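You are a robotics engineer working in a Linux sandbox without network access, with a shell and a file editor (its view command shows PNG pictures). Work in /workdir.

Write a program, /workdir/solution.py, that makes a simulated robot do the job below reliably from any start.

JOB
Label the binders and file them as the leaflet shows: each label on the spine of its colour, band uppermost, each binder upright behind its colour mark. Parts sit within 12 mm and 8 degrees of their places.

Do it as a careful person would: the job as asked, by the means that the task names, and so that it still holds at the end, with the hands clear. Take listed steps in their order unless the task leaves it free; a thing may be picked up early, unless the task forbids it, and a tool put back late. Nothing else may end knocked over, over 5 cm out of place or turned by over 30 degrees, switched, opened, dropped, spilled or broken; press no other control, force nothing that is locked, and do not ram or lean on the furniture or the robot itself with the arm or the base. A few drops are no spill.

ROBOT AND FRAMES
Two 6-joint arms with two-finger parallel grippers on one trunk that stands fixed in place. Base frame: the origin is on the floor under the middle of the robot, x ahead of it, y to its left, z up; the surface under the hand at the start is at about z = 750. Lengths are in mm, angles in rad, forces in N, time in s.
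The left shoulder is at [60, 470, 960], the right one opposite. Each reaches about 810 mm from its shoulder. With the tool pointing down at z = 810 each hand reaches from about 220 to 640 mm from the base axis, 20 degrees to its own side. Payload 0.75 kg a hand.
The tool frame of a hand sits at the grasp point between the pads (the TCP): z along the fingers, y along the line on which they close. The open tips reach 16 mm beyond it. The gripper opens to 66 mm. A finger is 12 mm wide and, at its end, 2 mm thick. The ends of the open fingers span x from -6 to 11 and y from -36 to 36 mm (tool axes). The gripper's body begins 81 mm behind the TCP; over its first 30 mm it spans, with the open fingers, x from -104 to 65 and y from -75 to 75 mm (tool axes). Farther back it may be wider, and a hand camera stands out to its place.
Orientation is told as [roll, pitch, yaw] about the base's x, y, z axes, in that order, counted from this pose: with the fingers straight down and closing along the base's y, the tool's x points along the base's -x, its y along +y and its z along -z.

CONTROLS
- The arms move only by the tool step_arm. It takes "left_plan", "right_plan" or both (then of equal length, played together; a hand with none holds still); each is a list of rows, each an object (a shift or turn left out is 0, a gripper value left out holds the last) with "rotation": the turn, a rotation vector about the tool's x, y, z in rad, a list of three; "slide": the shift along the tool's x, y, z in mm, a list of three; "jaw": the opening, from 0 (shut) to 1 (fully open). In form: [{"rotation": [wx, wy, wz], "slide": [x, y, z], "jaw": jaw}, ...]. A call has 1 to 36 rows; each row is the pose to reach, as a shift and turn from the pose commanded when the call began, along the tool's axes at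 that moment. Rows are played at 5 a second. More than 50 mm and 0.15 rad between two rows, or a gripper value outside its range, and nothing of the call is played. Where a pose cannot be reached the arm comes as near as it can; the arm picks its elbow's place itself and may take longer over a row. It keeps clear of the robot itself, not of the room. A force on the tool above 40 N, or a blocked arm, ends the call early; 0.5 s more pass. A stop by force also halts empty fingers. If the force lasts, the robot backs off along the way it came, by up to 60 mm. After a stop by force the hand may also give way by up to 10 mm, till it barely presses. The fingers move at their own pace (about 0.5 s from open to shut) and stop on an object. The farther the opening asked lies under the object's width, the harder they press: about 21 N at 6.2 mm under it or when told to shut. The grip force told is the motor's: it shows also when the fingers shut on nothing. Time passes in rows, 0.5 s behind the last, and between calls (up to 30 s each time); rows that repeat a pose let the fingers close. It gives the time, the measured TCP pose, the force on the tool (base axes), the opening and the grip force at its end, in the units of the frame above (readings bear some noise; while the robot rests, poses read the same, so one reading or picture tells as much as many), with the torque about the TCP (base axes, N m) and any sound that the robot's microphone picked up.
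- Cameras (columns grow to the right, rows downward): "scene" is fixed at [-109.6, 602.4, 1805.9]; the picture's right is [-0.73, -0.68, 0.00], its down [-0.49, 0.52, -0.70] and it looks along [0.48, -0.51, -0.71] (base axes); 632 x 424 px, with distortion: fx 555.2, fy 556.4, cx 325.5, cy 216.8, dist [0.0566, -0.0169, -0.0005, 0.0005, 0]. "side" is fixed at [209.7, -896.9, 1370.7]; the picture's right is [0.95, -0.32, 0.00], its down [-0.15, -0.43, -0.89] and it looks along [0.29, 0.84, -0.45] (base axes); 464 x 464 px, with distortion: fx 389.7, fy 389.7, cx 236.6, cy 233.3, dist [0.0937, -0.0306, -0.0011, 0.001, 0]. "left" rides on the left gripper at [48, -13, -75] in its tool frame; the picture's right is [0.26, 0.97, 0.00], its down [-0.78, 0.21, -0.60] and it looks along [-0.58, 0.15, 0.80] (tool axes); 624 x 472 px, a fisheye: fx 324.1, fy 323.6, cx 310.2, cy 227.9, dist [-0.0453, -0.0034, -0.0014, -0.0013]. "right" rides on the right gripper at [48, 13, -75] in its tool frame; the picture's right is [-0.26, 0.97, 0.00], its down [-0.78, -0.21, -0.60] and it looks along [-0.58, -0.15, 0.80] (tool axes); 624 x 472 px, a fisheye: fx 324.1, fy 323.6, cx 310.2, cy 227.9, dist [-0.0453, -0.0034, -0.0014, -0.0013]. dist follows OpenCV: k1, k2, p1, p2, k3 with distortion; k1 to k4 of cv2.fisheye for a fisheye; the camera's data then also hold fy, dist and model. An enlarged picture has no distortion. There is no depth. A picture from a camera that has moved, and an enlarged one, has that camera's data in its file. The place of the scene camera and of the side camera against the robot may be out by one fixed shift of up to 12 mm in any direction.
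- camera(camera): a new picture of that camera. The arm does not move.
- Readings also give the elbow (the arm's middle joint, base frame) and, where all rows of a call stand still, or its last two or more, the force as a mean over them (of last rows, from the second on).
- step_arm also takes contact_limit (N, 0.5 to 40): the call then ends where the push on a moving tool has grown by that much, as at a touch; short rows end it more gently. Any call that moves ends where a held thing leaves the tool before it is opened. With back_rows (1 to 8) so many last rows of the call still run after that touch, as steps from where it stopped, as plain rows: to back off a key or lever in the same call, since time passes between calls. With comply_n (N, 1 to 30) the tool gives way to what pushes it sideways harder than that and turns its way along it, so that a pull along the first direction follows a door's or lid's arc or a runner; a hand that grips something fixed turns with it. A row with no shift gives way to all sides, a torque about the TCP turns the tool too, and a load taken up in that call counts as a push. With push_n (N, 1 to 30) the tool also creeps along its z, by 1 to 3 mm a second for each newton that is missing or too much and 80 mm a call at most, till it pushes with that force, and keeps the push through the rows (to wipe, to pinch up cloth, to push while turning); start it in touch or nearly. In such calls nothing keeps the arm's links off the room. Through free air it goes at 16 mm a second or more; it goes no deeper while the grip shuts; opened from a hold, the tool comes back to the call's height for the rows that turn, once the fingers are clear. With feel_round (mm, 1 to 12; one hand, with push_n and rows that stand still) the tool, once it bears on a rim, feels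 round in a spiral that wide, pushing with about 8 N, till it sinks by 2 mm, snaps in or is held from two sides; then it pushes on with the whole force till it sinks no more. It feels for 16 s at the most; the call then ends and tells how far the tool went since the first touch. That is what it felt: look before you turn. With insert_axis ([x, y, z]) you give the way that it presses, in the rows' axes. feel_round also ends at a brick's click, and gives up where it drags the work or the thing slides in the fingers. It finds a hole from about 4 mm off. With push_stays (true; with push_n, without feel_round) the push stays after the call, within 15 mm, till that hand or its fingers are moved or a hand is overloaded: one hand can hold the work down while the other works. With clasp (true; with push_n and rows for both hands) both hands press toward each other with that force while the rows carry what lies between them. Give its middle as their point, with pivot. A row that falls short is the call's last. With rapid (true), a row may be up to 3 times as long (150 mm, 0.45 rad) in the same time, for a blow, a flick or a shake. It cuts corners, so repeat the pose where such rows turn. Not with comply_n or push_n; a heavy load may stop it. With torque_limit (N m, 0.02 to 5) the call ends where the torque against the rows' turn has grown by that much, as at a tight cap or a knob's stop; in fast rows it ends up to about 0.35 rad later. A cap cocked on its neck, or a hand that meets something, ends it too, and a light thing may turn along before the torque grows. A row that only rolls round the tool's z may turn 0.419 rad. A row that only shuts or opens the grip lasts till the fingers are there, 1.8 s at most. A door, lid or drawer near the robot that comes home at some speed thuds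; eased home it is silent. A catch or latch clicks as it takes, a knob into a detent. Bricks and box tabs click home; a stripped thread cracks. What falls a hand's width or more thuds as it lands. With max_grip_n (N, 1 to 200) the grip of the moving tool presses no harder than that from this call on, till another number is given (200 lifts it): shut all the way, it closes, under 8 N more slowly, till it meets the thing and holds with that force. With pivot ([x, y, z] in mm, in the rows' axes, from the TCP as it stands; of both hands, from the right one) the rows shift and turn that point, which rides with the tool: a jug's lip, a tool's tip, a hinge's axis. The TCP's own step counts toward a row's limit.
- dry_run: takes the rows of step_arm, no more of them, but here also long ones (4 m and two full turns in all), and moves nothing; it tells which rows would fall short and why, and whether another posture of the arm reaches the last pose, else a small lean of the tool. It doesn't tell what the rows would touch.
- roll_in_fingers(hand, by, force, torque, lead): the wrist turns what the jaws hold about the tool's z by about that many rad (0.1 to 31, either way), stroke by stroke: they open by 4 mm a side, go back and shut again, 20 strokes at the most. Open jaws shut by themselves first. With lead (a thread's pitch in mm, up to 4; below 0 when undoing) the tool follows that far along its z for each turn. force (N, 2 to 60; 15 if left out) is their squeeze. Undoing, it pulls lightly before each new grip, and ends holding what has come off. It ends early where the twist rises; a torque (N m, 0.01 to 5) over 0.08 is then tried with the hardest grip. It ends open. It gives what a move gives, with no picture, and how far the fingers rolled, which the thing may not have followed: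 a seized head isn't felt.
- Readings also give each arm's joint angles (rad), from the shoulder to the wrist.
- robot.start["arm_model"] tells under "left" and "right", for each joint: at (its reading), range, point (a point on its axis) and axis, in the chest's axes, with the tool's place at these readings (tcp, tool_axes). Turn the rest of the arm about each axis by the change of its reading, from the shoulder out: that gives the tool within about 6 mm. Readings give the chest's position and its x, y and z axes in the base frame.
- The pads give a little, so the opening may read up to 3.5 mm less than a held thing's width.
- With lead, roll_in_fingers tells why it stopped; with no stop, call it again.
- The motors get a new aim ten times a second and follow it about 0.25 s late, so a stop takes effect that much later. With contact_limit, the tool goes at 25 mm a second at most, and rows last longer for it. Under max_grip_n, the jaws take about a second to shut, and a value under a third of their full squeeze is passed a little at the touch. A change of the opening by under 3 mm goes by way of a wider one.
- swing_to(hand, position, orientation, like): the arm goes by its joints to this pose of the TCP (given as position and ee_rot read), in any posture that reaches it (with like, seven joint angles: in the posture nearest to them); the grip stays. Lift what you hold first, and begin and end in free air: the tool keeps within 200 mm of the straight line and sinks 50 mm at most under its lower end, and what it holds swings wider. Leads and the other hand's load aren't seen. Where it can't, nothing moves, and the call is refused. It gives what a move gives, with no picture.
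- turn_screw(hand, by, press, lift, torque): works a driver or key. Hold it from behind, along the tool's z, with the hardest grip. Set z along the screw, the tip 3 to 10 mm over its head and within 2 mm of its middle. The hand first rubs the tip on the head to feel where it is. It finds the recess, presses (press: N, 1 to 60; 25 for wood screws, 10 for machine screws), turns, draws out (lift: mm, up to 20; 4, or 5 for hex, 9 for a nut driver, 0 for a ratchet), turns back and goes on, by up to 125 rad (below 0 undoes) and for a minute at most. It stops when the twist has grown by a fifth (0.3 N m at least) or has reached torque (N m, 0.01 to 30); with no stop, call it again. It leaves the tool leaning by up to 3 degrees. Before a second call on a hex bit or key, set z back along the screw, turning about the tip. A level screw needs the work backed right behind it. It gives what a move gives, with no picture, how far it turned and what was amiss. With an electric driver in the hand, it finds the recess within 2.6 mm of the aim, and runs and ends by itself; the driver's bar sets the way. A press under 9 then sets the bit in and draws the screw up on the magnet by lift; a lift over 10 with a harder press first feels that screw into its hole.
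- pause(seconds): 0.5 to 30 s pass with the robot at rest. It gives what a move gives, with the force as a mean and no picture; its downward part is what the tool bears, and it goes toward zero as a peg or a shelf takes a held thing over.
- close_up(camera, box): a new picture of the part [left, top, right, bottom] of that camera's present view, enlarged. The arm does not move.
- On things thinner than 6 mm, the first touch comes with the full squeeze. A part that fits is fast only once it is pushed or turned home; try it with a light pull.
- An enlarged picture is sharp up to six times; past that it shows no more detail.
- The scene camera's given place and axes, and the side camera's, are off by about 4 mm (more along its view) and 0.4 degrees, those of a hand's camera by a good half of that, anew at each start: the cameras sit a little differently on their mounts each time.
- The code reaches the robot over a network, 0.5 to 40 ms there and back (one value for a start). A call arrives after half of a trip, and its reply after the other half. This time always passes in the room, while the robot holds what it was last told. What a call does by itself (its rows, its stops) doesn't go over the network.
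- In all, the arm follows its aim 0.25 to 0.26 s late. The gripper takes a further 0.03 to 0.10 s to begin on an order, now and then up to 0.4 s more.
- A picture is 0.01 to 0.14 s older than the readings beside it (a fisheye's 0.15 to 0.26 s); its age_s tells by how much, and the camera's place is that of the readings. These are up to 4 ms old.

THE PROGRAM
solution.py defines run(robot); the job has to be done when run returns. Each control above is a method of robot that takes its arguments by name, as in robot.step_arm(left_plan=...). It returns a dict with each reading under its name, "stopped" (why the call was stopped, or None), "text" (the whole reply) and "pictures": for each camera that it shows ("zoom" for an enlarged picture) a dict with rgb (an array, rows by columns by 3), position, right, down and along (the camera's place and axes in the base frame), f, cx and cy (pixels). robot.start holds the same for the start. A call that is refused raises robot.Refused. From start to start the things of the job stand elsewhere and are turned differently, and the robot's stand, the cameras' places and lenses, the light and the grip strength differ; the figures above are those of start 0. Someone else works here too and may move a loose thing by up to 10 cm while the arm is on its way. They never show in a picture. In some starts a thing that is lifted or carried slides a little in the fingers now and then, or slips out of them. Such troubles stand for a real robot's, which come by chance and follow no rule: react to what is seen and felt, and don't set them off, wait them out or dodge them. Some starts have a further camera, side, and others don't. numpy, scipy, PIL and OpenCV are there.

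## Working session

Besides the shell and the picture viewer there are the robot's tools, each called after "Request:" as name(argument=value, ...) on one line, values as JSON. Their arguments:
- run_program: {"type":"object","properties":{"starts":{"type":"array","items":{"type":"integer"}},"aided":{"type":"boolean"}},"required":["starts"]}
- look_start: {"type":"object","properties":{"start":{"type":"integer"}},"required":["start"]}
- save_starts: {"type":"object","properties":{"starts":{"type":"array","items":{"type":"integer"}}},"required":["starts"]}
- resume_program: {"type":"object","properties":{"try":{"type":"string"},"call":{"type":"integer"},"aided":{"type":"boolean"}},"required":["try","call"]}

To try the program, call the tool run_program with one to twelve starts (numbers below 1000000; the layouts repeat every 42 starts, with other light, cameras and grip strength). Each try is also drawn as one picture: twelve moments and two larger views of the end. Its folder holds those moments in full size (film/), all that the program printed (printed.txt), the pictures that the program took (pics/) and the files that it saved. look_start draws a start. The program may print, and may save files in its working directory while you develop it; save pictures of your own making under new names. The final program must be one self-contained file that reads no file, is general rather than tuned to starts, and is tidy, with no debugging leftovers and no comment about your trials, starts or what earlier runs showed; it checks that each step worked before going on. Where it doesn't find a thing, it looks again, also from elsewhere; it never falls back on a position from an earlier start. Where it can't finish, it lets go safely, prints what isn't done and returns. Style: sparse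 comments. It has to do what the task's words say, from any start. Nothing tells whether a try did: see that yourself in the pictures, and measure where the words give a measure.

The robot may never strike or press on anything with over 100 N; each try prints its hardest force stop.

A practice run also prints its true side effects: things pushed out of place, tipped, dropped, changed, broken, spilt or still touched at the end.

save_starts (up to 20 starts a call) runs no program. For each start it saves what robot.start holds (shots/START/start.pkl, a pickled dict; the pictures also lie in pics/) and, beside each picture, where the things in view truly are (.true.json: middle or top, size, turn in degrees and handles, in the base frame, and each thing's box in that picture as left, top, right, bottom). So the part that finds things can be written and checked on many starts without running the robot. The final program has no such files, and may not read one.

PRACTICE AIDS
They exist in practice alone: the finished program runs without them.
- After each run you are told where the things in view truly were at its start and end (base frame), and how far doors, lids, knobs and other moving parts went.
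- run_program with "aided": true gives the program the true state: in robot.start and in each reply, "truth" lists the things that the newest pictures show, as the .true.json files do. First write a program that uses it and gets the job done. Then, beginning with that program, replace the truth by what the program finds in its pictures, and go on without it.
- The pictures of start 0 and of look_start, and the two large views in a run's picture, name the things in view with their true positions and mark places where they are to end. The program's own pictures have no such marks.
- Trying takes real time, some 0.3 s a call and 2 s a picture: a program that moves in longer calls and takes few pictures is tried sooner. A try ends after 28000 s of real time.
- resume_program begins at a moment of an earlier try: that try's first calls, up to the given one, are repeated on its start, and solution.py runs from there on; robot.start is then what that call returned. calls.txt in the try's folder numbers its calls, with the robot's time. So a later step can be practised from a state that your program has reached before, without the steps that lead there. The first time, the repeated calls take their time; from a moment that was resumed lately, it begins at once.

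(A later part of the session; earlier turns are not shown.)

```bash
cd /workdir; cat src/80_steps*
```

```text
# -------------------------------------------------------------------- steps

class Job(Planner):

    def survey(self):
        for arm in self.arms.values():
            arm.anchor()
            self.calibrate(arm)
        self.find_labels()
        self.align(self.right)
        self.find_holder()
        self.look_at_holder(avoid=[self.right.pose])
        self.near_side = 1 if apply(inv(self.holder), SHOULDER['right'])[0] > 0 else -1
        self.look_at_block(self.left)
        self.align(self.left)
        self.find_binders()

    def home_in(self, arm, goal, see, jaw=None, abreast=True, within=1.0):
        """Looks and corrects until the hand stands where goal() wants it; abreast puts the camera in the grip's plane."""
        aside = shift(y=-arm.mount[1, 3] * abreast)
        if slack(arm.ik(goal() @ aside)) < 0:
            aside = np.eye(4)
        for _ in range(4):
            self.go(arm, goal() @ aside, jaw)
            if not see(arm.view(top=True)):
                return False
            far, angle = apart(arm.pose, goal() @ aside)
            DBG('  home', round(far, 1), round(np.degrees(angle), 1))
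            if far < 12 and angle < 0.06:
                arm.settle(goal(), within)
                return True
        return False

    def shut(self, arm, low, high, back, name, force=200):
        """Closes the fingers; unless they meet something of the right width, it lets go again."""
        wide = arm.opening
        if arm.jaw(0, max_grip_n=force) > high:
            arm.jaw(0, 5)
        if not low <= arm.opening <= high:
            show(arm, 'missed')
            arm.jaw(wide, 2)
            arm.slide(back, step=15)
            raise Lost(name)

    def drag_holder(self, target):
        arm = self.right
        room, _, G = self.drag_choice(target)
        DBG('drag', room, self.holder[:2, 3], target[:2, 3], np.degrees(yaw_of(inv(self.holder) @ target)).round())
        if room <= 0:
            raise Trouble('the holder cannot be moved')
        if not self.home_in(arm, lambda: backed(self.holder @ G, 55), self.holder_unmoved, 24, False, 2):
            raise Lost('holder')
        arm.creep(self.holder @ G)
        self.shut(arm, 1, 6, backed(arm.pose, 55), 'holder')
        if self.home is None:
            self.home = self.holder
        try:
            arm.slide(target @ G, step=8)
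        finally:
            show(arm, 'dragged', target @ G)
            self.holder = level(arm.pose @ inv(G), TABLE)
            self.seen_by.pop('holder')
            arm.release(24)
            arm.slide(backed(arm.pose, 55), step=15)
        if not self.look_at_holder():
            raise Lost('holder')
        tell('binder holder')

    def holder_drawn_out(self):
        return self.home is not None and apart(self.holder, self.home)[0] > 33

    def return_holder(self, colours=()):
        """Puts the holder back near its place, if the slots of these colours can be reached there with some to spare."""
        if self.holder_drawn_out():
            way = (self.holder - self.home)[:3, 3] / apart(self.holder, self.home)[0]
            target, beyond = (shift(*far * way) @ self.home for far in (18, 8))
            needed = 0.15 if len(self.filed) >= 4 else 0.5
            reached = len(colours) < 2 or all(self.filing_choice(c, T)[0] > needed for c in colours for T in (target, beyond))
            if reached and self.drag_choice(target)[0] > 0:
                self.drag_holder(target)

    def place_holder(self, colours):
        """Draws the holder nearer for the slots that are out of reach, and puts it back once those are filled."""
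        if len(self.filed) > self.filed_when_drawn:
            self.return_holder(colours[:2])
        room = self.filing_choice(colours[0], self.holder)[0]
        if room <= (0.1 if len(self.filed) >= 4 else 0.3):
            better, _, target = self.pull_choice(colours[:3])
            if better > max(room, 0):
                self.drag_holder(target)
                self.filed_when_drawn = len(self.filed)
            elif room <= 0:
                raise Trouble(f'the {colours[0]} slot is out of reach')

    def grip_binder(self, arm, colour, G, approach, opening):
        if not self.home_in(arm, lambda: approach(self.binders[colour] @ G), lambda view: self.see_standing(arm, view, colour),
                            opening, within=1.5):
            raise Lost(colour)
        binder = self.binders[colour]
        arm.creep(binder @ G, stage=32)
        show(arm, 'at binder', binder @ G)
        self.shut(arm, 18, 25, approach(binder @ G), colour)
        off = G @ inv(arm.pose) @ self.binders.pop(colour)
        arm.load, arm.colour = inv(G) @ pose(rot(1, rotvec(off)[1]), off[:3, 3] * (1, 0, 1)), colour

    def set_down(self, arm, place):
        self.go(arm, lifted(place, 35) @ inv(arm.load))
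        arm.settle(lifted(place, 24) @ inv(arm.load), 1.5)
        arm.lower(lifted(place, height) @ inv(arm.load) for height in (11, -2))
        show(arm, 'down', place @ inv(arm.load))
        colour = arm.colour
        self.binders[colour], self.seen_by[colour] = place, arm
        arm.release(24, 44)
        arm.slide(backed(arm.pose, 60), step=20)
        if spine_up(place):
            seen = self.see_binder(arm, arm.view(), colour)
        else:
            seen = (self.look_at_upright if upright(place) else self.look_at_binder)(arm, colour)
        if not seen:
            raise Lost(colour)
        tell(colour + ' spine label', colour + ' binder')

    def carry(self, arm, colour, G, approach, opening, way, place):
        """Takes a binder, leads it along a way that was planned from where it was thought to be, and stands it down."""
        planned = self.binders[colour]
        self.grip_binder(arm, colour, G, approach, opening)
        arm.slide(*(arm.pose @ arm.load @ inv(planned) @ way @ inv(arm.load)), step=20)
        self.set_down(arm, place)

    def bring(self, colour):
        """Carries a binder by its spine to where both hands can work on it."""
        room, _, station = self.station_choice(colour)
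        DBG('station', room, station[:2, 3], np.degrees(yaw_of(station)).round())
        reach, _, arm, G, way = self.spine_choice(colour, station)
        if min(room + 0.4, reach + 0.4 * in_sorter(self.binders[colour])) < 0:
            return self.restand(colour)
        self.carry(arm, colour, G, lambda T: lifted(T, 45), 36, way, station)

    def take_label(self, colour):
        """Pinches a label by its edges; one that lies loose, with the fingertips pressed down beside it."""
        arm, G = chosen(self.label_choice(colour, self.binders[colour]), f'take the {colour} label', -0.5)
        loose = colour in self.loose
        name = colour + ' label' if loose else 'block'

        def grip(height):
            return lifted(self.label_source(colour) @ G, height)

        def see(view):
            return self.see_label(arm, view, colour) if loose else self.see_block(arm, view)

        if not self.home_in(arm, lambda: grip(30), see, 30, False, 2):
            raise Lost(name)
        arm.settle(grip(5 * loose), 0.8, step=10)
        if loose:
            arm.slide(grip(-4), step=3)
            arm.send([arm.aim] * 8, 0, max_grip_n=8)
        show(arm, 'at label', grip(0))
        self.shut(arm, 14, 20, grip(30), name, 8)
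        arm.label, arm.colour = inv(arm.pose) @ self.label_source(colour), colour
        del (self.loose if loose else self.labels)[colour]
        arm.slide(lifted(arm.pose, 45), step=8)

    def lay_label(self, colour, arm):
        def goal(height):
            return lifted(self.binders[colour] @ shift(LABEL_ON_SPINE) @ inv(arm.label), height)

        if not self.home_in(arm, lambda: goal(35), lambda view: self.see_binder(arm, view, colour), within=2):
            raise Lost(colour)
        height = 7 + (arm.pose @ arm.label)[2, 3] - (arm.pose @ inv(TIP))[2, 3]
        arm.settle(goal(height), 1.5, 2, step=8)
        show(arm, 'over spine', goal(height))
        arm.release(30)
        self.laid[colour] = np.eye(4)
        arm.slide(lifted(arm.pose, 40), step=15, jaw=50)

    def check_label(self, colour):
        """Where a label that was laid on its spine is now."""
        arm, place = self.right, self.binders[colour] @ shift(LABEL_ON_SPINE)

        def see(view):
            if not self.see_binder(arm, view, colour):
                raise Lost(colour)
            return self.see_laid_label(arm, view, colour)

        if not (see(arm.view()) or self.look_at(arm, apply(place, LABEL_CORNERS * 2), 200, see, [arm.pose], tries=2)):
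            del self.laid[colour]
            self.last_seen[colour + ' label'] = place
            raise Trouble(f'the {colour} label does not show on its spine')
        return self.binders[colour] @ shift(LABEL_ON_SPINE) @ self.laid[colour]

    def press_label(self, colour):
        arm, G = self.right, self.press_choice(colour, self.binders[colour])[2]
        self.go(arm, lifted(self.binders[colour] @ shift(LABEL_ON_SPINE) @ G, 60), jaw=50)
        place = self.check_label(colour)
        if apart(arm.pose, place @ G)[0] > 80:
            self.go(arm, lifted(place @ G, 60))
        arm.jaw(0, max_grip_n=200)
        for x in (0, -22, 22):
            spot = place @ shift(x) @ G
            arm.settle(lifted(spot, 8), 2)
            arm.slide(lifted(spot, -9), step=4)
            arm.send([arm.aim] * 3)
            show(arm, 'pressed', spot)
            arm.slide(lifted(spot, 8), step=10)
        arm.slide(lifted(place @ G, 60), step=20)
        arm.jaw(50)
        self.check_label(colour)
        self.stuck.add(colour)
        tell(colour + ' spine label', colour + ' binder')

    def stand_upright(self, colour):
        """Tips a binder up by its top, and stands it where it can be taken for filing."""
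        G, = chosen(self.tipping_choice(colour, self.binders[colour]), f'tip the {colour} binder')
        place, = chosen(self.upright_choice(colour, G), f'stand the {colour} binder upright')
        DBG('stand', (place @ TOP_EDGE)[:3, 3], np.degrees(yaw_of(place @ TOP_EDGE)).round())
        self.carry(self.right, colour, G, lambda T: backed(T, 60), 40, tipped(self.binders[colour]), place)

    def restand(self, colour):
        """Brings a binder that has fallen, or stands wrongly or out of reach, one step nearer to being worked on."""
        binder = self.binders[colour]
        room, _, *plan = self.restand_choice(colour)
        DBG('restand', room, *([plan[0].side, plan[1][:3, 3], upper_rim(plan[-1]), apply(plan[-1], (0, 0, -84))] if room > 0 else []))
        if room > 0:
            arm, G, opening, way, place = plan
            self.carry(arm, colour, G, lambda T: backed(T, 60), opening, way, place)
        elif standing(binder) or self.over_holder(binder):
            self.lose(colour)
            raise Trouble(f'no hand can take the {colour} binder')
        elif squarely(binder) and self.raising_room(colour, binder) > 0.1:
            self.raise_binder(colour)
        else:
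            self.shove(colour)

    def shove(self, colour):
        room, _, *plan = self.stroke_choice(colour)
        if room <= 0:
            self.lose(colour)
            raise Trouble(f'the {colour} binder lies where no hand can move it')
        (arm, path, presses, expected), planned = plan, self.binders[colour]
        DBG('shove', room, arm.side, path[1][:3, 3], path[2][:3, 3], apply(expected, (0, 0, -84)), np.degrees(yaw_of(expected @ inv(planned))))
        if self.seen_by.get(colour) is not arm and not self.look_at_binder(arm, colour):
            raise Lost(colour)
        self.go(arm, path[0], 66)
        self.see_anyhow(arm, arm.view(), colour)
        change = shift(*((self.binders[colour] - planned) @ MIDDLE)[:3, 3] * (1, 1, 0))
        start, end = change @ path[1:3]
        arm.jaw(0, max_grip_n=200)
        arm.settle(lifted(start, 25), 2)
        self.lose(colour)
        try:
            arm.slide(start, step=6)
            if presses:
                arm.send([arm.aim] * 6, push_n=8)
            show(arm, 'touch', start)
            arm.slide(end, step=9, **({'push_n': 8} if presses else {}))
            show(arm, 'shoved', end)
        finally:
            arm.slide(lifted(arm.pose, 70), step=20)
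            arm.anchor()
        self.binders[colour] = change @ expected
        if not self.look_at_binder(arm, colour, tries=1):
            self.lose(colour)
        else:
            DBG('   turned', np.degrees(yaw_of(self.binders[colour] @ inv(planned)))); tell(colour + ' binder')

    def raise_binder(self, colour):
        """Lifts a flat binder between the fingertips of both hands until it hangs, and stands it on its fore edge."""
        ways = {arm: self.clasp_choice(colour, self.binders[colour], arm)[2] for arm in self.arms.values()}
        outward = {arm: way[0] * self.binders[colour][:3, 0] for arm, way in ways.items()}
        hands, touching, pressing = {}, {}, {}

        def play(*legs):
            """Each leg is a number of rows and what becomes of a hand's pose in them."""
            rows = {arm: [] for arm in hands}
            for count, change in legs:
                for arm in hands:
                    rows[arm] += list(np.linspace(hands[arm], change(arm), count + 1)[1:])
                    hands[arm] = rows[arm][-1]
            together(self.robot, rows)
            for arm in hands: show(arm, 'played', hands[arm])

        try:
            for arm, way in ways.items():
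                if not self.home_in(arm, lambda: lifted(clasping(self.binders[colour], *way, 18), 50),
                                    lambda view: self.see_anyhow(arm, view, colour), 66, False, 2):
                    raise Lost(colour)
                binder = self.binders[colour]
                hands[arm], arm.waiting = clasping(binder, *way, 18), True
                touching[arm], pressing[arm] = clasping(binder, *way, -4), clasping(binder, *way, -4, 9)
                arm.settle(lifted(hands[arm], 22), 2, 2, step=12)
                arm.settle(hands[arm], 1.5, step=8)
                show(arm, 'beside', hands[arm])
                if apart(arm.pose, hands[arm])[0] > 7:
                    raise Blocked(f'something is in the way of the {arm.side} hand')
            self.binders[colour] = level(binder @ MIDDLE, STAND_TOP)
            play((5, touching.get), (3, pressing.get))
            play((3, lambda arm: lifted(hands[arm], 12)), (18, lambda arm: hoisted(binder, pressing[arm], 168)), (8, hands.get))
            play((6, lambda arm: lifted(hands[arm], -25)))
            for _ in range(4):
                overhang = self.see_overhang(colour)
                tell(colour + ' binder')
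                if norm(overhang) < 6:
                    break
                play((6, lambda arm: shift(*-overhang - 2 * Z) @ hands[arm]))
            play((12, lambda arm: shift(*outward[arm] * 26) @ hands[arm]))
        finally:
            for arm in hands:
                arm.waiting = False
            for arm in hands:
                arm.slide(backed(arm.pose, 55), step=20)
        if not self.look_at_binder(self.right, colour):
            raise Lost(colour)

    def enter(self, way):
        """Takes the held binder into its slot, and lowers it behind the lip as far as it goes."""
        arm = self.right
        arm.creep(*way[1:-3])
        arm.settle(way[-4], 2, 2, step=12)
        show(arm, 'entering', way[-4])
        arm.creep(way[-3], stage=32, came=way[:-4])
        arm.lower(way[-2:], step=10)
        show(arm, 'down', way[-1])

    def file(self, colour):
        arm = self.right
        room, _, G, entry = self.filing_choice(colour, self.holder)
        DBG('filing', room, G[2, 3] + 84, np.degrees(np.arcsin(-G[2, 2])).round(), entry)
        if room <= 0:
            raise Trouble(f'the {colour} slot is out of reach')
        if self.top_room(colour, self.binders[colour], G) <= 0.1:
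            return self.restand(colour)
        self.grip_binder(arm, colour, G, lambda T: backed(T, 60), 40)
        arm.slide(lifted(arm.pose, 40), step=15)

        def way():
            return [T @ inv(arm.load) for T in entry_poses(self.holder, colour, entry)]

        for attempt in range(3):
            if not self.look_past_binder(lambda: way()[0]):
                raise Lost('holder')
            if self.home_in(arm, lambda: way()[0], self.glimpse_holder, abreast=False):
                tell(colour + ' binder', 'binder holder')
                try:
                    self.enter([shift(*self.holder[:3, 1] * (0, 4, -4)[attempt]) @ T for T in way()])
                    break
                except Blocked as trouble:
                    note(self, trouble)
        else:
            raise Lost('holder')
        self.filed.add(colour)
        arm.release(27)
        arm.slide(backed(arm.pose, 45), step=15)
        view = arm.view()
        self.glimpse_holder(view)
        if not (self.see_filed(view, colour) or self.look_at_holder(lambda view: self.see_holder(view) and self.see_filed(view, colour))):
            self.binders[colour] = self.slot(colour)
            raise Lost(colour)
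        tell(colour + ' binder', 'binder holder', colour + ' spine label')

    def put_label_back(self, arm):
        colour = arm.colour
        k = self.places_on_block[colour]

        def goal(height):
            return lifted(self.block @ label_place(k) @ inv(arm.label), height)

        self.home_in(arm, lambda: goal(35), lambda view: self.see_block(arm, view), abreast=False, within=2)
        arm.settle(goal(1), 1, step=8)
        arm.release(30)
        self.labels[colour] = k
        arm.slide(lifted(arm.pose, 40), step=15)

    def step(self, colour, later):
        """Does the next thing that this binder needs."""
        binder = self.binders.get(colour)
        holding = next((arm for arm in self.arms.values() if arm.label is not None), None)
        if self.left.load is not None or self.right.load is not None:
            self.let_go(self.left if self.right.load is None else self.right)
        elif holding and (binder is None or not spine_up(binder) or in_sorter(binder)):
            self.put_label_back(holding)
        elif holding:
            self.lay_label(colour, holding)
        elif binder is None:
            self.find_binder(colour)
        elif colour in self.stuck and in_place(inv(self.slot(colour) @ TOP_EDGE) @ binder @ TOP_EDGE):
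            self.filed.add(colour)
            del self.binders[colour]
        elif colour in self.stuck and upright(binder):
            self.place_holder([colour, *later])
            self.file(colour)
        elif not spine_up(binder):
            self.restand(colour)
        elif in_sorter(binder) or self.badly_placed(colour):
            self.place_holder([colour, *later])
            self.bring(colour)
        elif colour in self.labels or colour in self.loose:
            self.take_label(colour)
        elif colour not in self.laid:
            self.find_label(colour)
        elif colour not in self.stuck:
            self.press_label(colour)
        else:
            self.stand_upright(colour)

    def let_go(self, arm):
        """Stands a held binder on the table."""
        arm.view(top=True)
        for place in islice(self.free_places(arm), 0, 30, 10):
            try:
                return self.set_down(arm, place)
            except Trouble:
                if arm.load is None:
                    raise
        colour, height = arm.colour, apply(arm.pose @ arm.load, BINDER_CORNERS)[:, 2].min() - TABLE
        with suppress(Blocked):
            arm.slide(lifted(arm.pose, -height), step=5, contact_limit=8)
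        self.last_seen[colour] = arm.pose @ arm.load
        arm.release(24, 44)
        arm.slide(backed(arm.pose, 60), step=20)

    def draw_back(self, arm):
        """Opens a hand that has lost its load, and lifts it off."""
        arm.jaw(30, 2)
        ways = [shift(-back, 0, up) @ arm.pose for up in (110, 70, 30) for back in (0, 40)]
        arm.slide(next((T for T in ways if slack(arm.ik(T)) > 0), arm.pose), step=20)
        arm.anchor()

    def recover(self, trouble):
        if self.last_move and not isinstance(trouble, Slip):
            arm, goal = self.last_move
            arm.shunned.append(goal)
        if isinstance(trouble, Slip):
            self.last_seen[trouble.colour if trouble.thing == 'binder' else trouble.colour + ' label'] = trouble.place
            self.draw_back(trouble.arm)
        elif isinstance(trouble, Lost) and trouble.name in self.binders:
            self.lose(trouble.name)
        elif isinstance(trouble, Lost) and trouble.name.endswith('label'):
            self.last_seen[trouble.name] = self.loose.pop(trouble.name.split()[0])
        for arm in self.arms.values():
            if arm.load is not None:
                self.let_go(arm)
        if isinstance(trouble, Lost) and trouble.name == 'holder':
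            self.look_at_holder() or self.find_holder()
        elif isinstance(trouble, Lost) and trouble.name == 'block':
            self.look_at_block(self.right)

    def attempt(self, action, *arguments):
        """Whether an action went through; if not, it puts things in order for another try."""
        self.last_move = None
        for setbacks in range(5):
            try:
                action(*arguments)
                return setbacks == 0
            except Exception as trouble:
                note(self, trouble)
                if setbacks and not isinstance(trouble, (Slip, Lost)):
                    break
                action, arguments = self.recover, [trouble]
        return False

    def finish(self, colour, later):
        troubles = 0
        for _ in range(50):
            if colour in self.filed or troubles > 7:
                break
            troubles += not self.attempt(self.step, colour, later)
        if colour not in self.filed and colour not in self.binders:
            self.attempt(self.find_binder, colour)
        for arm in self.arms.values():
            if arm.label is not None:
                self.attempt(self.put_label_back, arm)
            arm.shunned.clear()

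    def label_and_file(self):
        """Works from the farthest slot to the nearest, and then takes up again what was left."""
        order = COLOURS[::self.near_side]
        for _ in range(2):
            for colour in order:
                DBG('=====', colour)
                self.finish(colour, [other for other in order if other != colour and other not in self.filed])
            self.attempt(self.return_holder)

    def work(self):
        if any(self.attempt(self.survey) for _ in range(3)):
            self.label_and_file()
        for arm in self.arms.values():
            self.attempt(self.rest, arm)

    def left_undone(self):
        for colour in COLOURS:
            if colour not in self.stuck:
                yield f'the {colour} label is not on its binder'
            elif norm(self.laid[colour][:3, 3]) > 12 or abs(yaw_of(self.laid[colour])) > np.radians(8):
                yield f'the {colour} label sits askew'
            if colour not in self.filed:
                yield f'the {colour} binder is not filed'
        if self.holder_drawn_out():
            yield 'the holder is not back in its place'


def run(robot):
    job = Job(robot)
    job.work()
    undone = list(job.left_undone())
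    print('Not done: ' + '; '.join(undone) if undone else 'All six binders are labelled and filed.')
```

```bash
cd /workdir; cat src/60_scene*
```

```text
# -------------------------------------------------------------------- scene

SURVEYS = {
    'binders': [(370, 280, 1190, 0, 0.1), (370, 180, 1180, 0, 0.1), (370, 400, 1180, 0, 0.1), (300, 300, 1130, 0, 0.35)],
    'block': [(340, -120, 1100, 0.4, 0.12), (330, -50, 1080, 0.6, 0.15), (380, -180, 1120, 0.2, 0.2)],
    'holder': [(370, -400, 1220, 0, 0.2), (380, -330, 1210, 0, 0.25), (400, -490, 1210, 0, 0.25), (300, -400, 1150, 0, 0.3)]}
REST = {'left': grasp((330, 430, 1170), 0.2), 'right': grasp((330, -470, 1180), 0.2)}


def grid(xs, ys, z, yaws):
    return np.stack(np.meshgrid(xs, ys, z, yaws), -1).reshape(-1, 4)


SORTER_PLACES = grid(np.arange(330, 660, 8), np.arange(20, 620, 8), SORTER_TOP, np.arange(-0.8, 0.81, 0.08))


def around(T, far, grain, turn, turn_step):
    steps, turns = np.arange(-far, far + 1, grain), np.arange(-turn, turn + 1e-6, turn_step)
    return grid(T[0, 3] + steps, T[1, 3] + steps, T[2, 3], yaw_of(T) + turns)


def level(T, z):
    return flat(T[0, 3], T[1, 3], z, yaw_of(T))


class Scene:
    """Where things are, as the hand cameras last showed them."""

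    def __init__(self, robot):
        self.robot = robot
        self.arms = {side: Arm(robot, side) for side in SHOULDER}
        self.left, self.right = self.arms['left'], self.arms['right']
        self.block = self.holder = self.sorter = self.last_move = None
        self.home, self.near_side, self.filed_when_drawn = None, 1, 0
        self.binders, self.labels, self.loose, self.places_on_block = {}, {}, {}, {}
        self.seen_by, self.last_seen, self.votes, self.laid = {}, {}, {}, {}
        self.stuck, self.filed, self.unknown, self.surveyed = set(), set(), [], []

    def sorter_box(self):
        return box(self.sorter, (-90, -142, -1), (90, 142, 50))

    def over_sorter(self, binder, margin=0):
        return self.sorter is not None and over(binder, [self.sorter_box()], margin)

    def over_holder(self, binder):
        return over(binder, holder_boxes(self.holder), 20)

    def obstacles(self, without=()):
        boxes = ROOM + self.unknown
        if self.sorter is not None and 'sorter' not in without:
            boxes.append(self.sorter_box())
        if self.block is not None and 'block' not in without:
            boxes += [box(self.block, (-33, -115, -60), (33, 115, 0)), box(self.block, (-59, -100, -2), (0, 100, 0))]
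        if self.holder is not None and 'holder' not in without:
            boxes += holder_boxes(self.holder)
        boxes += [binder_box(T) for colour, T in self.binders.items() if colour not in without and colour not in self.filed]
        return boxes + [binder_box(self.slot(colour), 3) for colour in self.filed if colour not in without]

    def slot(self, colour):
        return self.holder @ slot_place(colour)

    def label_source(self, colour):
        return self.loose[colour] if colour in self.loose else self.block @ label_place(self.labels[colour])

    def lose(self, colour):
        self.filed.discard(colour)
        self.last_seen[colour] = self.binders.pop(colour)

    def other(self, arm):
        return self.right if arm is self.left else self.left

    def go(self, arm, goal, jaw=None):
        other = self.other(arm)
        if goal is not REST[arm.side] and not (other.colour or other.waiting):
            self.rest(other)
        self.last_move, boxes = (arm, goal), self.obstacles()
        centres, radii = balls(other, other.q[None], other.opening)
        boxes += [box(shift(*c), -np.full(3, r), np.full(3, r)) for c, r in zip(centres[0, 9:], radii[9:])]
        q = arm.ik(goal)
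        if slack(q) < -0.08:
            raise Trouble(f'the {arm.side} arm does not reach there')
        pace = (40, 0.13) if arm.load is None else (30, 0.1)
        for _ in range(2):
            arm.follow(route(arm, q, boxes), *pace, jaw=jaw)
            far, angle = apart(arm.pose, goal)
            if far < 16 and angle < 0.08:
                return
            show(arm, 'fell short', goal)
            arm.anchor()

    def rest(self, arm):
        if arm.pose[1, 3] * np.sign(SHOULDER[arm.side][1]) < 300 or arm.pose[2, 3] < 1060:
            self.go(arm, REST[arm.side])

    def survey_views(self, arm, thing):
        """Pictures of the part of the table where a thing belongs; from other places each time."""
        self.surveyed.append(thing)
        repeats = self.surveyed.count(thing) - 1
        aside = np.random.default_rng(repeats).uniform(-1, 1, 4) * (25, 45, 10, 0.25) * (repeats > 0)
        for *place, lean in SURVEYS[thing]:
            self.go(arm, flat(*place + aside) @ grasp((0, 0, 0), lean), arm.widest)
            yield arm.view()

    def calibrate(self, arm):
        """Finds how the camera sits on the hand from the outline of the open fingers."""
        side, best = arm.side, None
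        for x, y, yaw in ((300, 330, 0.9), (290, 230, 1.2), (300, 420, 0.0)):
            sign = 1 if side == 'left' else -1
            self.go(arm, flat(x, sign * y, 1080, -sign * yaw) @ grasp((0, 0, 0), -0.3), jaw=66)
            fit = arm.picture().fit(finger_edges(arm.opening), lambda x: inv(MOUNT[side] @ nudged(x)),
                                             np.diag(np.square([2, 2, 3, 0.004, 0.004, 0.004])), (22, 12, 6, 3))
            DBG('mount', side, fit.x[:3], round(fit.share, 2))
            if best is None or fit.share > best.share:
                best = fit
            if best.share > 0.62:
                break
        arm.mount = MOUNT[side] @ nudged(best.x)

    def blockers(self, without=()):
        boxes = [binder_box(T, -1) for colour, T in self.binders.items() if colour not in without and colour not in self.filed]
        return boxes + [binder_box(self.slot(colour), 5) for colour in self.filed if colour not in without]

    def solids(self, without):
        """All that may hide a fallen binder."""
        return self.blockers((without,)) + holder_cores(self.holder) + [PLATFORM, box(self.block, (-31, -113, -60), (31, 113, -1))]

    def guesses(self, arm, view, name, was, patches, places, grain=8, keep=4, along=(0, -11, 11)):
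        """Where a level thing may be, and by how much that may be out: as it was, near there, and by a search."""
        if was is not None:
            if self.seen_by.get(name) is arm:
                yield [was], 4
            yield [was @ shift(x, y) for x in along for y in (0, -9, 9, -18, 18)], 10
        if places is None:
            places = around(was, 128, grain, 0.6, grain / 110)
        eye, found = arm.camera[:3, 3], view.search(arm.camera, patches, places, grain, keep)
        yield [flat(*eye + (place[:3] - eye) * (places[0, 2] - eye[2]) / (place[2] - eye[2]), place[3]) for place in found], 21

    def see_binder(self, arm, view, colour, places=None):
        """Looks for a binder that stands spine up."""
        was, best = self.binders.get(colour), None
        height = SORTER_TOP if was is None else was[2, 3]

        def model(T, eye):
            return spine_up_edges(colour, eye, 100 if height == SORTER_TOP else 168, colour in self.laid), self.blockers((colour,))

        def mistaken(place):
            match = {kind: view.tint(kind, inv(arm.camera) @ place, spine_patches(kind)) for kind in COLOURS}
            return any(apart(T, place)[0] < 15 and match[other] > match[colour] for other, T in self.binders.items())

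        along = (0, -11, 11, -24, 24, -38, 38)
        for guesses, doubt in self.guesses(arm, view, colour, was, spine_patches(colour), places, along=along):
            fit = arm.locate(view, guesses, model, (doubt, doubt, 0.7, 0.03, 0.004, doubt / 250))
            if fit is None or mistaken(fit.place):
                continue
            on_ring = fit.agree[norm(fit.edges[:, :2] - (-71, 0), axis=1) < 8].sum()
            across = fit.agree[np.abs(fit.edges[:, 3]) < 0.5].sum()
            DBG('binder', colour, doubt, fit.count, round(fit.share, 2), on_ring, across, round(fit.strain), view=view, fit=fit, arm=arm, name=colour + ' binder')
            needed = 22 if best is None else 1.3 * best.count * best.share
            if fit.count * fit.share >= needed and fit.share > (0.5 if doubt < 5 else 0.6) and across >= 8:
                if was is not None or on_ring >= 14:
                    best = fit
            if best is not None and best.share > 0.72:
                break
        if best is not None:
            self.binders[colour], self.seen_by[colour] = level(arm.believe(best), height), arm
        return best is not None

    def see_upright(self, arm, view, colour, anywhere=False):
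        """Looks for a binder that stands upright on the table."""
        def model(T, eye):
            return upright_edges(colour, eye), self.blockers((colour,))

        for guesses, doubt in self.guesses(arm, view, colour, self.binders[colour] @ TOP_EDGE, upright_patches(colour), None):
            if doubt > 10 and not anywhere:
                break
            fit = arm.locate(view, guesses, model, (doubt, doubt, 0.7, 0.004, 0.004, doubt / 250))
            if fit is not None:
                DBG('upright', colour, doubt, fit.count, round(fit.share, 2), round(fit.strain), fit.place[:2, 3], view=view, fit=fit, arm=arm)
            if fit is not None and fit.count >= 45 and fit.share > 0.6:
                self.binders[colour], self.seen_by[colour] = level(arm.believe(fit), UPRIGHT_TOP) @ UPRIGHT, arm
                return True
        return False

    def look_at_upright(self, arm, colour):
        top = self.binders[colour] @ TOP_EDGE
        points = apply(top, patch([-95, -30, 30, 95], [-14, 14], [5, -110, -215])[0])
        return self.look_at(arm, points, 300, lambda view: self.see_upright(arm, view, colour, True), slant=0.7 * top[:3, 1])

    def settled(self, T):
        """A binder's pose, made exact where it stands or lies on the table or stands in the sorter."""
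        middle, axis = T @ MIDDLE, np.argmax(np.abs(T[2, :3]))
        up = T[:3, axis] * np.sign(T[2, axis])
        height = TABLE + (111, 11, 84)[axis] + (SORTER_TOP - STAND_TOP) * self.over_sorter(T)
        if up[2] < 0.997 or abs(middle[2, 3] - height) > 12 or self.over_holder(T):
            return T
        return pose(Rotation.align_vectors([Z], [up])[0].as_matrix() @ T[:3, :3], (*middle[:2, 3], height)) @ inv(MIDDLE)

    def see_anyhow(self, arm, view, colour, guess=None):
        """Looks for a binder in any position, near where it was or at a guess."""
        blockers, labelled = self.solids(colour), colour in self.laid
        place = self.binders[colour] if guess is None else guess
        for doubt, reaches, others in ((10, (24, 14, 8, 4), ()), (6, (10, 6, 3), (X, -X, Z, -Z))):
            upward = np.abs(place[2, :3]).round() * squarely(place)
            freedom = np.r_[np.where(upward, 0.7, doubt), np.where(upward == squarely(place), doubt / 130, 0.004)]
            guesses = [place] + [place @ shift(*10 * way) for way in others if not upward @ way]
            fit = arm.locate(view, guesses, lambda T, eye: (whole_edges(colour, eye, labelled), blockers), freedom, reaches)
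            if fit is None:
                return False
            place = self.settled(fit.place)
        DBG('anyhow', colour, fit.count, round(fit.share, 2), round(fit.strain), apply(fit.place, (0, 0, -84)), fit.place[2, :3] * 100, view=view, fit=fit, arm=arm)
        if fit.count * fit.share < (32 if guess is None else 45) or fit.share < 0.62:
            return False
        self.binders[colour], self.seen_by[colour] = self.settled(arm.believe(fit)), arm
        votes = self.votes.setdefault(colour, np.zeros(4))
        for k, T in enumerate(fit.place @ TWINS):
            edges = telling_edges(colour, apply(inv(T), arm.camera[:3, 3]), labelled)
            edges = edges[~hidden(arm.camera[:3, 3], apply(T, edges[:, :3]), blockers)]
            if len(edges):
                marks = view.fit(edges, lambda x: inv(arm.camera) @ T @ shift(*x), np.eye(3), (4, 3))
                votes[k] += 2 * marks.count - marks.shown.sum()
        DBG('   votes', votes)
        return True

    def see_overhang(self, colour):
        """How far the spine of a binder that is being stood up is out from over its foot, if that shows clearly."""
        arm, view, binder = self.right, self.right.view(), self.binders[colour]

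        def model(T, eye):
            return whole_edges(colour, eye, colour in self.laid), self.blockers((colour,))

        def fitted(tilts, freedom):
            guesses = [binder @ shift(0, y, -20) @ pose(rot(0, tilt)) @ shift(z=20) for tilt in tilts for y in (0, 8, -8)]
            return arm.locate(view, guesses, model, (10, 8, 8, freedom, 0.05, 0.1), (20, 12, 6, 3))

        plumb, fit = fitted((0, 0.05, -0.05), 0.015), fitted((0, 0.15, -0.15, 0.3, -0.3), 0.1)
        DBG('overhang', plumb.count, round(plumb.share, 2), fit.count, round(fit.share, 2), apply(fit.place, (0, 0, -84)), np.degrees(fit.place[2, :2]), view=view, fit=fit, arm=arm)
        if fit is None or plumb is None or fit.share < 0.6 or fit.count < max(60, 1.35 * plumb.count):
            return np.zeros(3)
        self.binders[colour] = level(fit.place @ shift(z=-84), STAND_TOP)
        return 148 * fit.place[2, 1] * -self.binders[colour][:3, 1]

    def tell_sides(self, colour):
        """Takes the binder to lie the way round that its marks speak for; whether they do so clearly."""
        votes = self.votes[colour]
        best = np.argmax(votes)
        self.binders[colour], self.votes[colour] = self.binders[colour] @ TWINS[best], votes[np.arange(4) ^ best]
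        return np.diff(np.sort(votes))[-1] > 7

    def look_at_binder(self, arm, colour, avoid=(), tries=3):
        binder = self.binders[colour]
        across = binder[:3, 1] * (1, 1, 0) + binder[:3, 2] * (1, 1, 0) * abs(binder[2, 1])
        return self.look_at(arm, apply(binder, patch(np.linspace(-120, 120, 5), 0, [10, -84, -178])[0]), 330,
                            lambda view: self.see_anyhow(arm, view, colour), avoid, 0.5 * across / max(norm(across), 1), tries)

    def see_standing(self, arm, view, colour):
        binder = self.binders[colour]
        return (self.see_upright if upright(binder) else self.see_binder if spine_up(binder) else self.see_anyhow)(arm, view, colour)

    def see_laid_label(self, arm, view, colour):
        """Looks for a label on its binder's spine, and notes where it lies from the place that it is meant for."""
        place = self.binders[colour] @ shift(LABEL_ON_SPINE)
        fit = arm.locate(view, [place @ shift(x) for x in (0, -12, 12)], lambda T, eye: (field_edges(colour, 2), ()),
                         (10, 6, 0.2, 0.002, 0.002, 0.15))
        DBG('label', colour, fit.count, round(fit.share, 2), (inv(place) @ fit.place)[:2, 3], np.degrees(yaw_of(inv(place) @ fit.place)).round(1), view=view, fit=fit, arm=arm)
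        if fit.count < 35 or fit.share < 0.6:
            return False
        self.laid[colour] = inv(place) @ fit.place
        return True

    def views_around(self, place, distance):
        """Pictures of a place from the nearer hand, from the other, and then of the whole table."""
        points = patch(np.linspace(-0.4, 0.4, 3) * distance, np.linspace(-0.45, 0.45, 4) * distance, [10, 0.3 * distance])[0]
        for arm in sorted(self.arms.values(), key=lambda arm: norm(SHOULDER[arm.side] - place)):
            tried = []
            for attempt in range(3):
                try:
                    tried.append(viewpoint(arm, points + (*place[:2], TABLE), self.obstacles(), distance, tried, attempt, (0, 0, 0)))
                    self.go(arm, tried[-1], arm.widest)
                except Trouble:
                    continue
                yield arm, arm.view()
        for arm, thing in ((self.left, 'binders'), (self.right, 'block'), (self.right, 'holder')):
            yield from ((arm, view) for view in self.survey_views(arm, thing))

    def find_binder(self, colour):
        """Looks for a binder that has fallen or been moved, and finds out which way round it is."""
        place, sights = apply(self.last_seen.get(colour, self.sorter), (0, 0, -84)), []
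        self.unknown = [box(shift(*place[:2]), (-170, -170, 0), (170, 170, 975))]
        self.votes.pop(colour, None)
        solid = self.solids(colour)
        alike = [box(self.block, (-60, -120, -3), (36, 120, 3)), box(self.holder, (-112, -96, 5), (112, -88, 38))]
        try:
            for arm, view in self.views_around(place, 380):
                if self.see_binder(arm, view, colour, SORTER_PLACES):
                    return
                sights.append(Silhouette(view, arm.camera, colour, solid, alike))
                if any(self.see_anyhow(arm, view, colour, guess) for guess in search_binder(sights[-2:], solid)[:4]):
                    break
            else:
                raise Trouble(f'the {colour} binder is not to be seen')
        finally:
            self.unknown = []
        tried = [arm.pose]
        while len(tried) < 5 and self.look_at_binder(arm, colour, tried) and not self.tell_sides(colour):
            tried.append(arm.pose)
        self.tell_sides(colour)
        DBG('found', colour, apply(self.binders[colour], (0, 0, -84)), self.binders[colour][2, :3] * 100, self.votes[colour]); tell(colour + ' binder')

    def see_label(self, arm, view, colour, places=None):
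        """Looks for a label that lies loose and face up."""
        for guesses, doubt in self.guesses(arm, view, colour + ' label', self.loose.get(colour), label_patches(colour), places, 6):
            fit = arm.locate(view, guesses, lambda T, eye: (field_edges(colour, 2), self.blockers()), (doubt, doubt, 0.3, 0.002, 0.002, 0.15), (8, 5, 3))
            if fit is not None: DBG('loose', colour, doubt, fit.count, round(fit.share, 2), fit.place[:3, 3], view=view, fit=fit, arm=arm, name=colour + ' spine label')
            if fit is None or any(apart(self.label_source(other), fit.place)[0] < 10 for other in self.labels):
                continue
            if fit.count >= 36 and fit.share > 0.75 and view.tint(colour, inv(arm.camera) @ fit.place, label_patches(colour)) > 0.3:
                self.loose[colour], self.seen_by[colour + ' label'] = level(arm.believe(fit), guesses[0][2, 3]), arm
                return True
        return False

    def find_label(self, colour):
        """Looks for a fallen label on the block and on the table."""
        place = self.last_seen[colour + ' label'][:3, 3]
        near = around(flat(*place[:2], BLOCK_TOP, 0), 150, 6, np.pi, 0.2)
        on_block = near[gaps(near[:, None, :3], 0, [box(self.block, (-59, -115, -1), (33, 115, 1))])[:, 0] <= 0]
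        for arm, view in self.views_around(place, 260):
            if any(self.see_label(arm, view, colour, places) for places in (on_block, near + (TABLE - BLOCK_TOP) * np.eye(4)[2]) if len(places)):
                return
        raise Trouble(f'the {colour} label is not to be seen')

    def find_binders(self):
        for view in self.survey_views(self.left, 'binders'):
            if all([self.see_binder(self.left, view, c, SORTER_PLACES) for c in COLOURS if c not in self.binders]):
                break
        if not self.binders:
            raise Trouble('the binders are not to be seen')
        places = np.array(list(self.binders.values()))
        self.sorter = flat(*places[:, :2, 3].mean(0), TABLE, np.median([yaw_of(T) for T in places]))

    def see_block(self, arm, view, places=None, again=False):
        """Looks for the label block; again means that it was the last thing that this arm saw."""
        for guesses, doubt in self.guesses(arm, view, 'block', self.block, block_patches(self.labels), places):
            fit = arm.locate(view, guesses, lambda T, eye: (block_edges(self.labels), self.blockers()),
                             None if again and doubt < 5 else (20, 20, 0.3, 0.002, 0.002, 0.08))
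            if fit is not None: DBG('block', doubt, fit.count, round(fit.share, 2), round(fit.strain), view=view, fit=fit, arm=arm, name='label block')
            if fit is not None and fit.count >= 50 and fit.share > (0.65 if self.labels else 0.8):
                self.block, self.seen_by['block'] = level(arm.believe(fit), BLOCK_TOP), arm
                return True
        return False

    def find_block(self):
        places = grid(np.arange(300, 690, 8), np.arange(-300, 200, 8), BLOCK_TOP, np.arange(-1.0, 1.01, 0.08))
        if not any(self.see_block(self.right, view, places) for view in self.survey_views(self.right, 'block')):
            raise Trouble('the label block is not to be seen')

    def read_colours(self, view):
        """Notes which colour shows at which of the block's six places."""
        if not self.see_block(self.right, view):
            return False
        pixels = view.project(apply(inv(self.right.camera) @ self.block @ BANDS, patch([-4, 0, 4], [-4, 0, 4], 0)[0]))
        seen = np.median(sample(view.lab, pixels), axis=1)
        misfit = np.abs(wrap(np.arctan2(seen[:, 2], seen[:, 1])[:, None] - np.radians([TINTS[c][2] for c in COLOURS])))
        shown = sample(view.clear, pixels).all(1) & (norm(seen[:, 1:], axis=1) > 8)
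        rows, picks = linear_sum_assignment(misfit ** 2 * shown[:, None])
        if shown.sum() < 5 or misfit[rows, picks][shown].max() > 0.45:
            return False
        self.labels = {COLOURS[j]: k for k, j in zip(rows, picks)}
        self.places_on_block = dict(self.labels)
        return True

    def find_labels(self):
        self.find_block()
        if not self.look_at(self.right, apply(self.block, BLOCK_POINTS), 280, self.read_colours):
            raise Trouble('the labels are not to be seen')

    def look_at(self, arm, points, distance, see, avoid=(), slant=(0, 0, 0), tries=3):
        """Tries one viewpoint after another until see(view) succeeds."""
        tried = list(avoid)
        for attempt in range(tries):
            tried.append(viewpoint(arm, points, self.obstacles(), distance * (1 + 0.2 * attempt), tried, attempt, slant))
            self.go(arm, tried[-1], arm.widest)
            if see(arm.view()):
                return True
        return False

    def look_at_block(self, arm, avoid=(), again=False):
        if not self.look_at(arm, apply(self.block, BLOCK_POINTS), 300, lambda view: self.see_block(arm, view, again=again), avoid):
            self.find_block()

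    def align(self, arm):
        """Sees the block from two places, which tells how the hand is turned against the readings."""
        for _ in range(3):
            self.look_at_block(arm, [arm.pose], True)
            DBG('error', arm.side, arm.error * np.r_[[1000] * 6, 1, 1, 1], np.sqrt(np.diag(arm.doubt))[5] * 1000)
            if arm.doubt[5, 5] < 0.02 ** 2:
                break

    def holder_blockers(self, T, without=None):
        return holder_cores(T) + [binder_box(T @ slot_place(c), 6) for c in self.filed if c != without]

    def see_holder(self, view, places=None):
        """Looks for the holder; the binders in it have to show in their slots."""
        arm, edges = self.right, holder_edges()

        def better(best, guesses, doubt, factor):
            fit = arm.locate(view, guesses, lambda T, eye: (edges, self.holder_blockers(T)), (doubt, doubt, 0.3, 0.002, 0.002, doubt / 250))
            if fit is None or fit.count < 25:
                return best
            due = (fit.found | fit.shown & (fit.edges[:, 9] > 0)).sum()
            fit.support, due = np.sum([(fit.count, due)] + [self.in_slot(view, colour, fit.place) for colour in self.filed], 0)
            fit.share, fit.merit = fit.support / due, fit.support ** 2 / due - fit.strain / 2
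            DBG('holder', doubt, fit.count, fit.support, round(fit.share, 2), round(fit.strain), view=view, fit=fit, arm=arm, name='binder holder')
            return fit if best is None or fit.merit > factor * best.merit else best

        best = None
        for guesses, doubt in self.guesses(arm, view, 'holder', self.holder, holder_patches(), places, 12, 12):
            best = better(best, guesses, doubt, 1.2)
            if best is not None and best.support >= 70 and best.share > 0.9:
                break
        if best is not None and best.share <= 0.9:
            best = better(best, [best.place @ shift(x) for x in (-37, 37)], 9, 1.2)
        if best is None or best.share < 0.5:
            return False
        if best.support < (50 if self.holder is not None and apart(best.place, self.holder)[0] < 8 else 70):
            return False
        self.holder, self.seen_by['holder'] = level(arm.believe(best), TABLE), arm
        return True

    def in_slot(self, view, colour, holder):
        """How many edge samples show a binder upright in its slot, and how many should."""
        top = holder @ slot_place(colour) @ TOP_EDGE
        fit = self.right.locate(view, [top @ shift(0, y, z) for z in (0, 20) for y in (0, -6, 6)],
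                                lambda T, eye: (upright_edges(colour, eye), self.holder_blockers(holder, colour)), (5, 4, 4, 0.02, 0.04, 0.02))
        return (0, 0) if fit is None else (fit.count * in_place(inv(top) @ fit.place), fit.shown.sum())

    def see_filed(self, view, colour):
        count, due = self.in_slot(view, colour, self.holder)
        DBG('filed', colour, count, due)
        return count >= max(30, 0.45 * due)

    def glimpse_holder(self, view):
        """Whether what little shows of the holder agrees with the last sight of it."""
        arm, edges = self.right, holder_edges()
        fit = arm.locate(view, [self.holder], lambda T, eye: (edges, self.holder_blockers(T)))
        if fit is None:
            return True
        DBG('holder glimpse', fit.count, round(fit.share, 2), round(fit.strain), view=view, fit=fit, arm=arm, name='binder holder')
        if fit.count >= 30 and fit.share > 0.55:
            self.holder = level(arm.believe(fit), TABLE)
        return fit.shown.sum() < 50 or fit.share > 0.35

    def holder_unmoved(self, view):
        before = self.holder
        return self.see_holder(view) and apart(before, self.holder)[0] < 18

    def look_past_binder(self, near):
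        """Sees the holder from a pose close to near(), with a binder in the right hand."""
        arm, tried = self.right, []
        for attempt in range(5):
            edges, blockers = moved(self.holder, holder_edges()[::3]), self.holder_blockers(self.holder)
            tried.append(viewpoint_with_load(arm, near(), edges, blockers, self.obstacles(), tried, attempt))
            try:
                self.go(arm, tried[-1])
            except NoWay:
                continue
            if self.holder_unmoved(arm.view(top=True)):
                return True
        return False

    def look_at_holder(self, see=None, avoid=()):
        points = apply(self.holder, [(x, y, z) for x in (-110, -40, 40, 110) for y, z in DIVIDER[[0, 3, 5, 7, 9]]])
        return self.look_at(self.right, points, 290 + 10 * len(self.filed), see or self.holder_unmoved, avoid,
                            0.08 * len(self.filed) * self.holder[:3, 1])

    def find_holder(self):
        places = grid(np.arange(350, 760, 12), np.arange(-640, -190, 12), TABLE, np.arange(-np.pi, np.pi, 0.13))
        if not any(self.see_holder(view, places) for view in self.survey_views(self.right, 'holder')):
            raise Trouble('the holder is not to be seen')
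```

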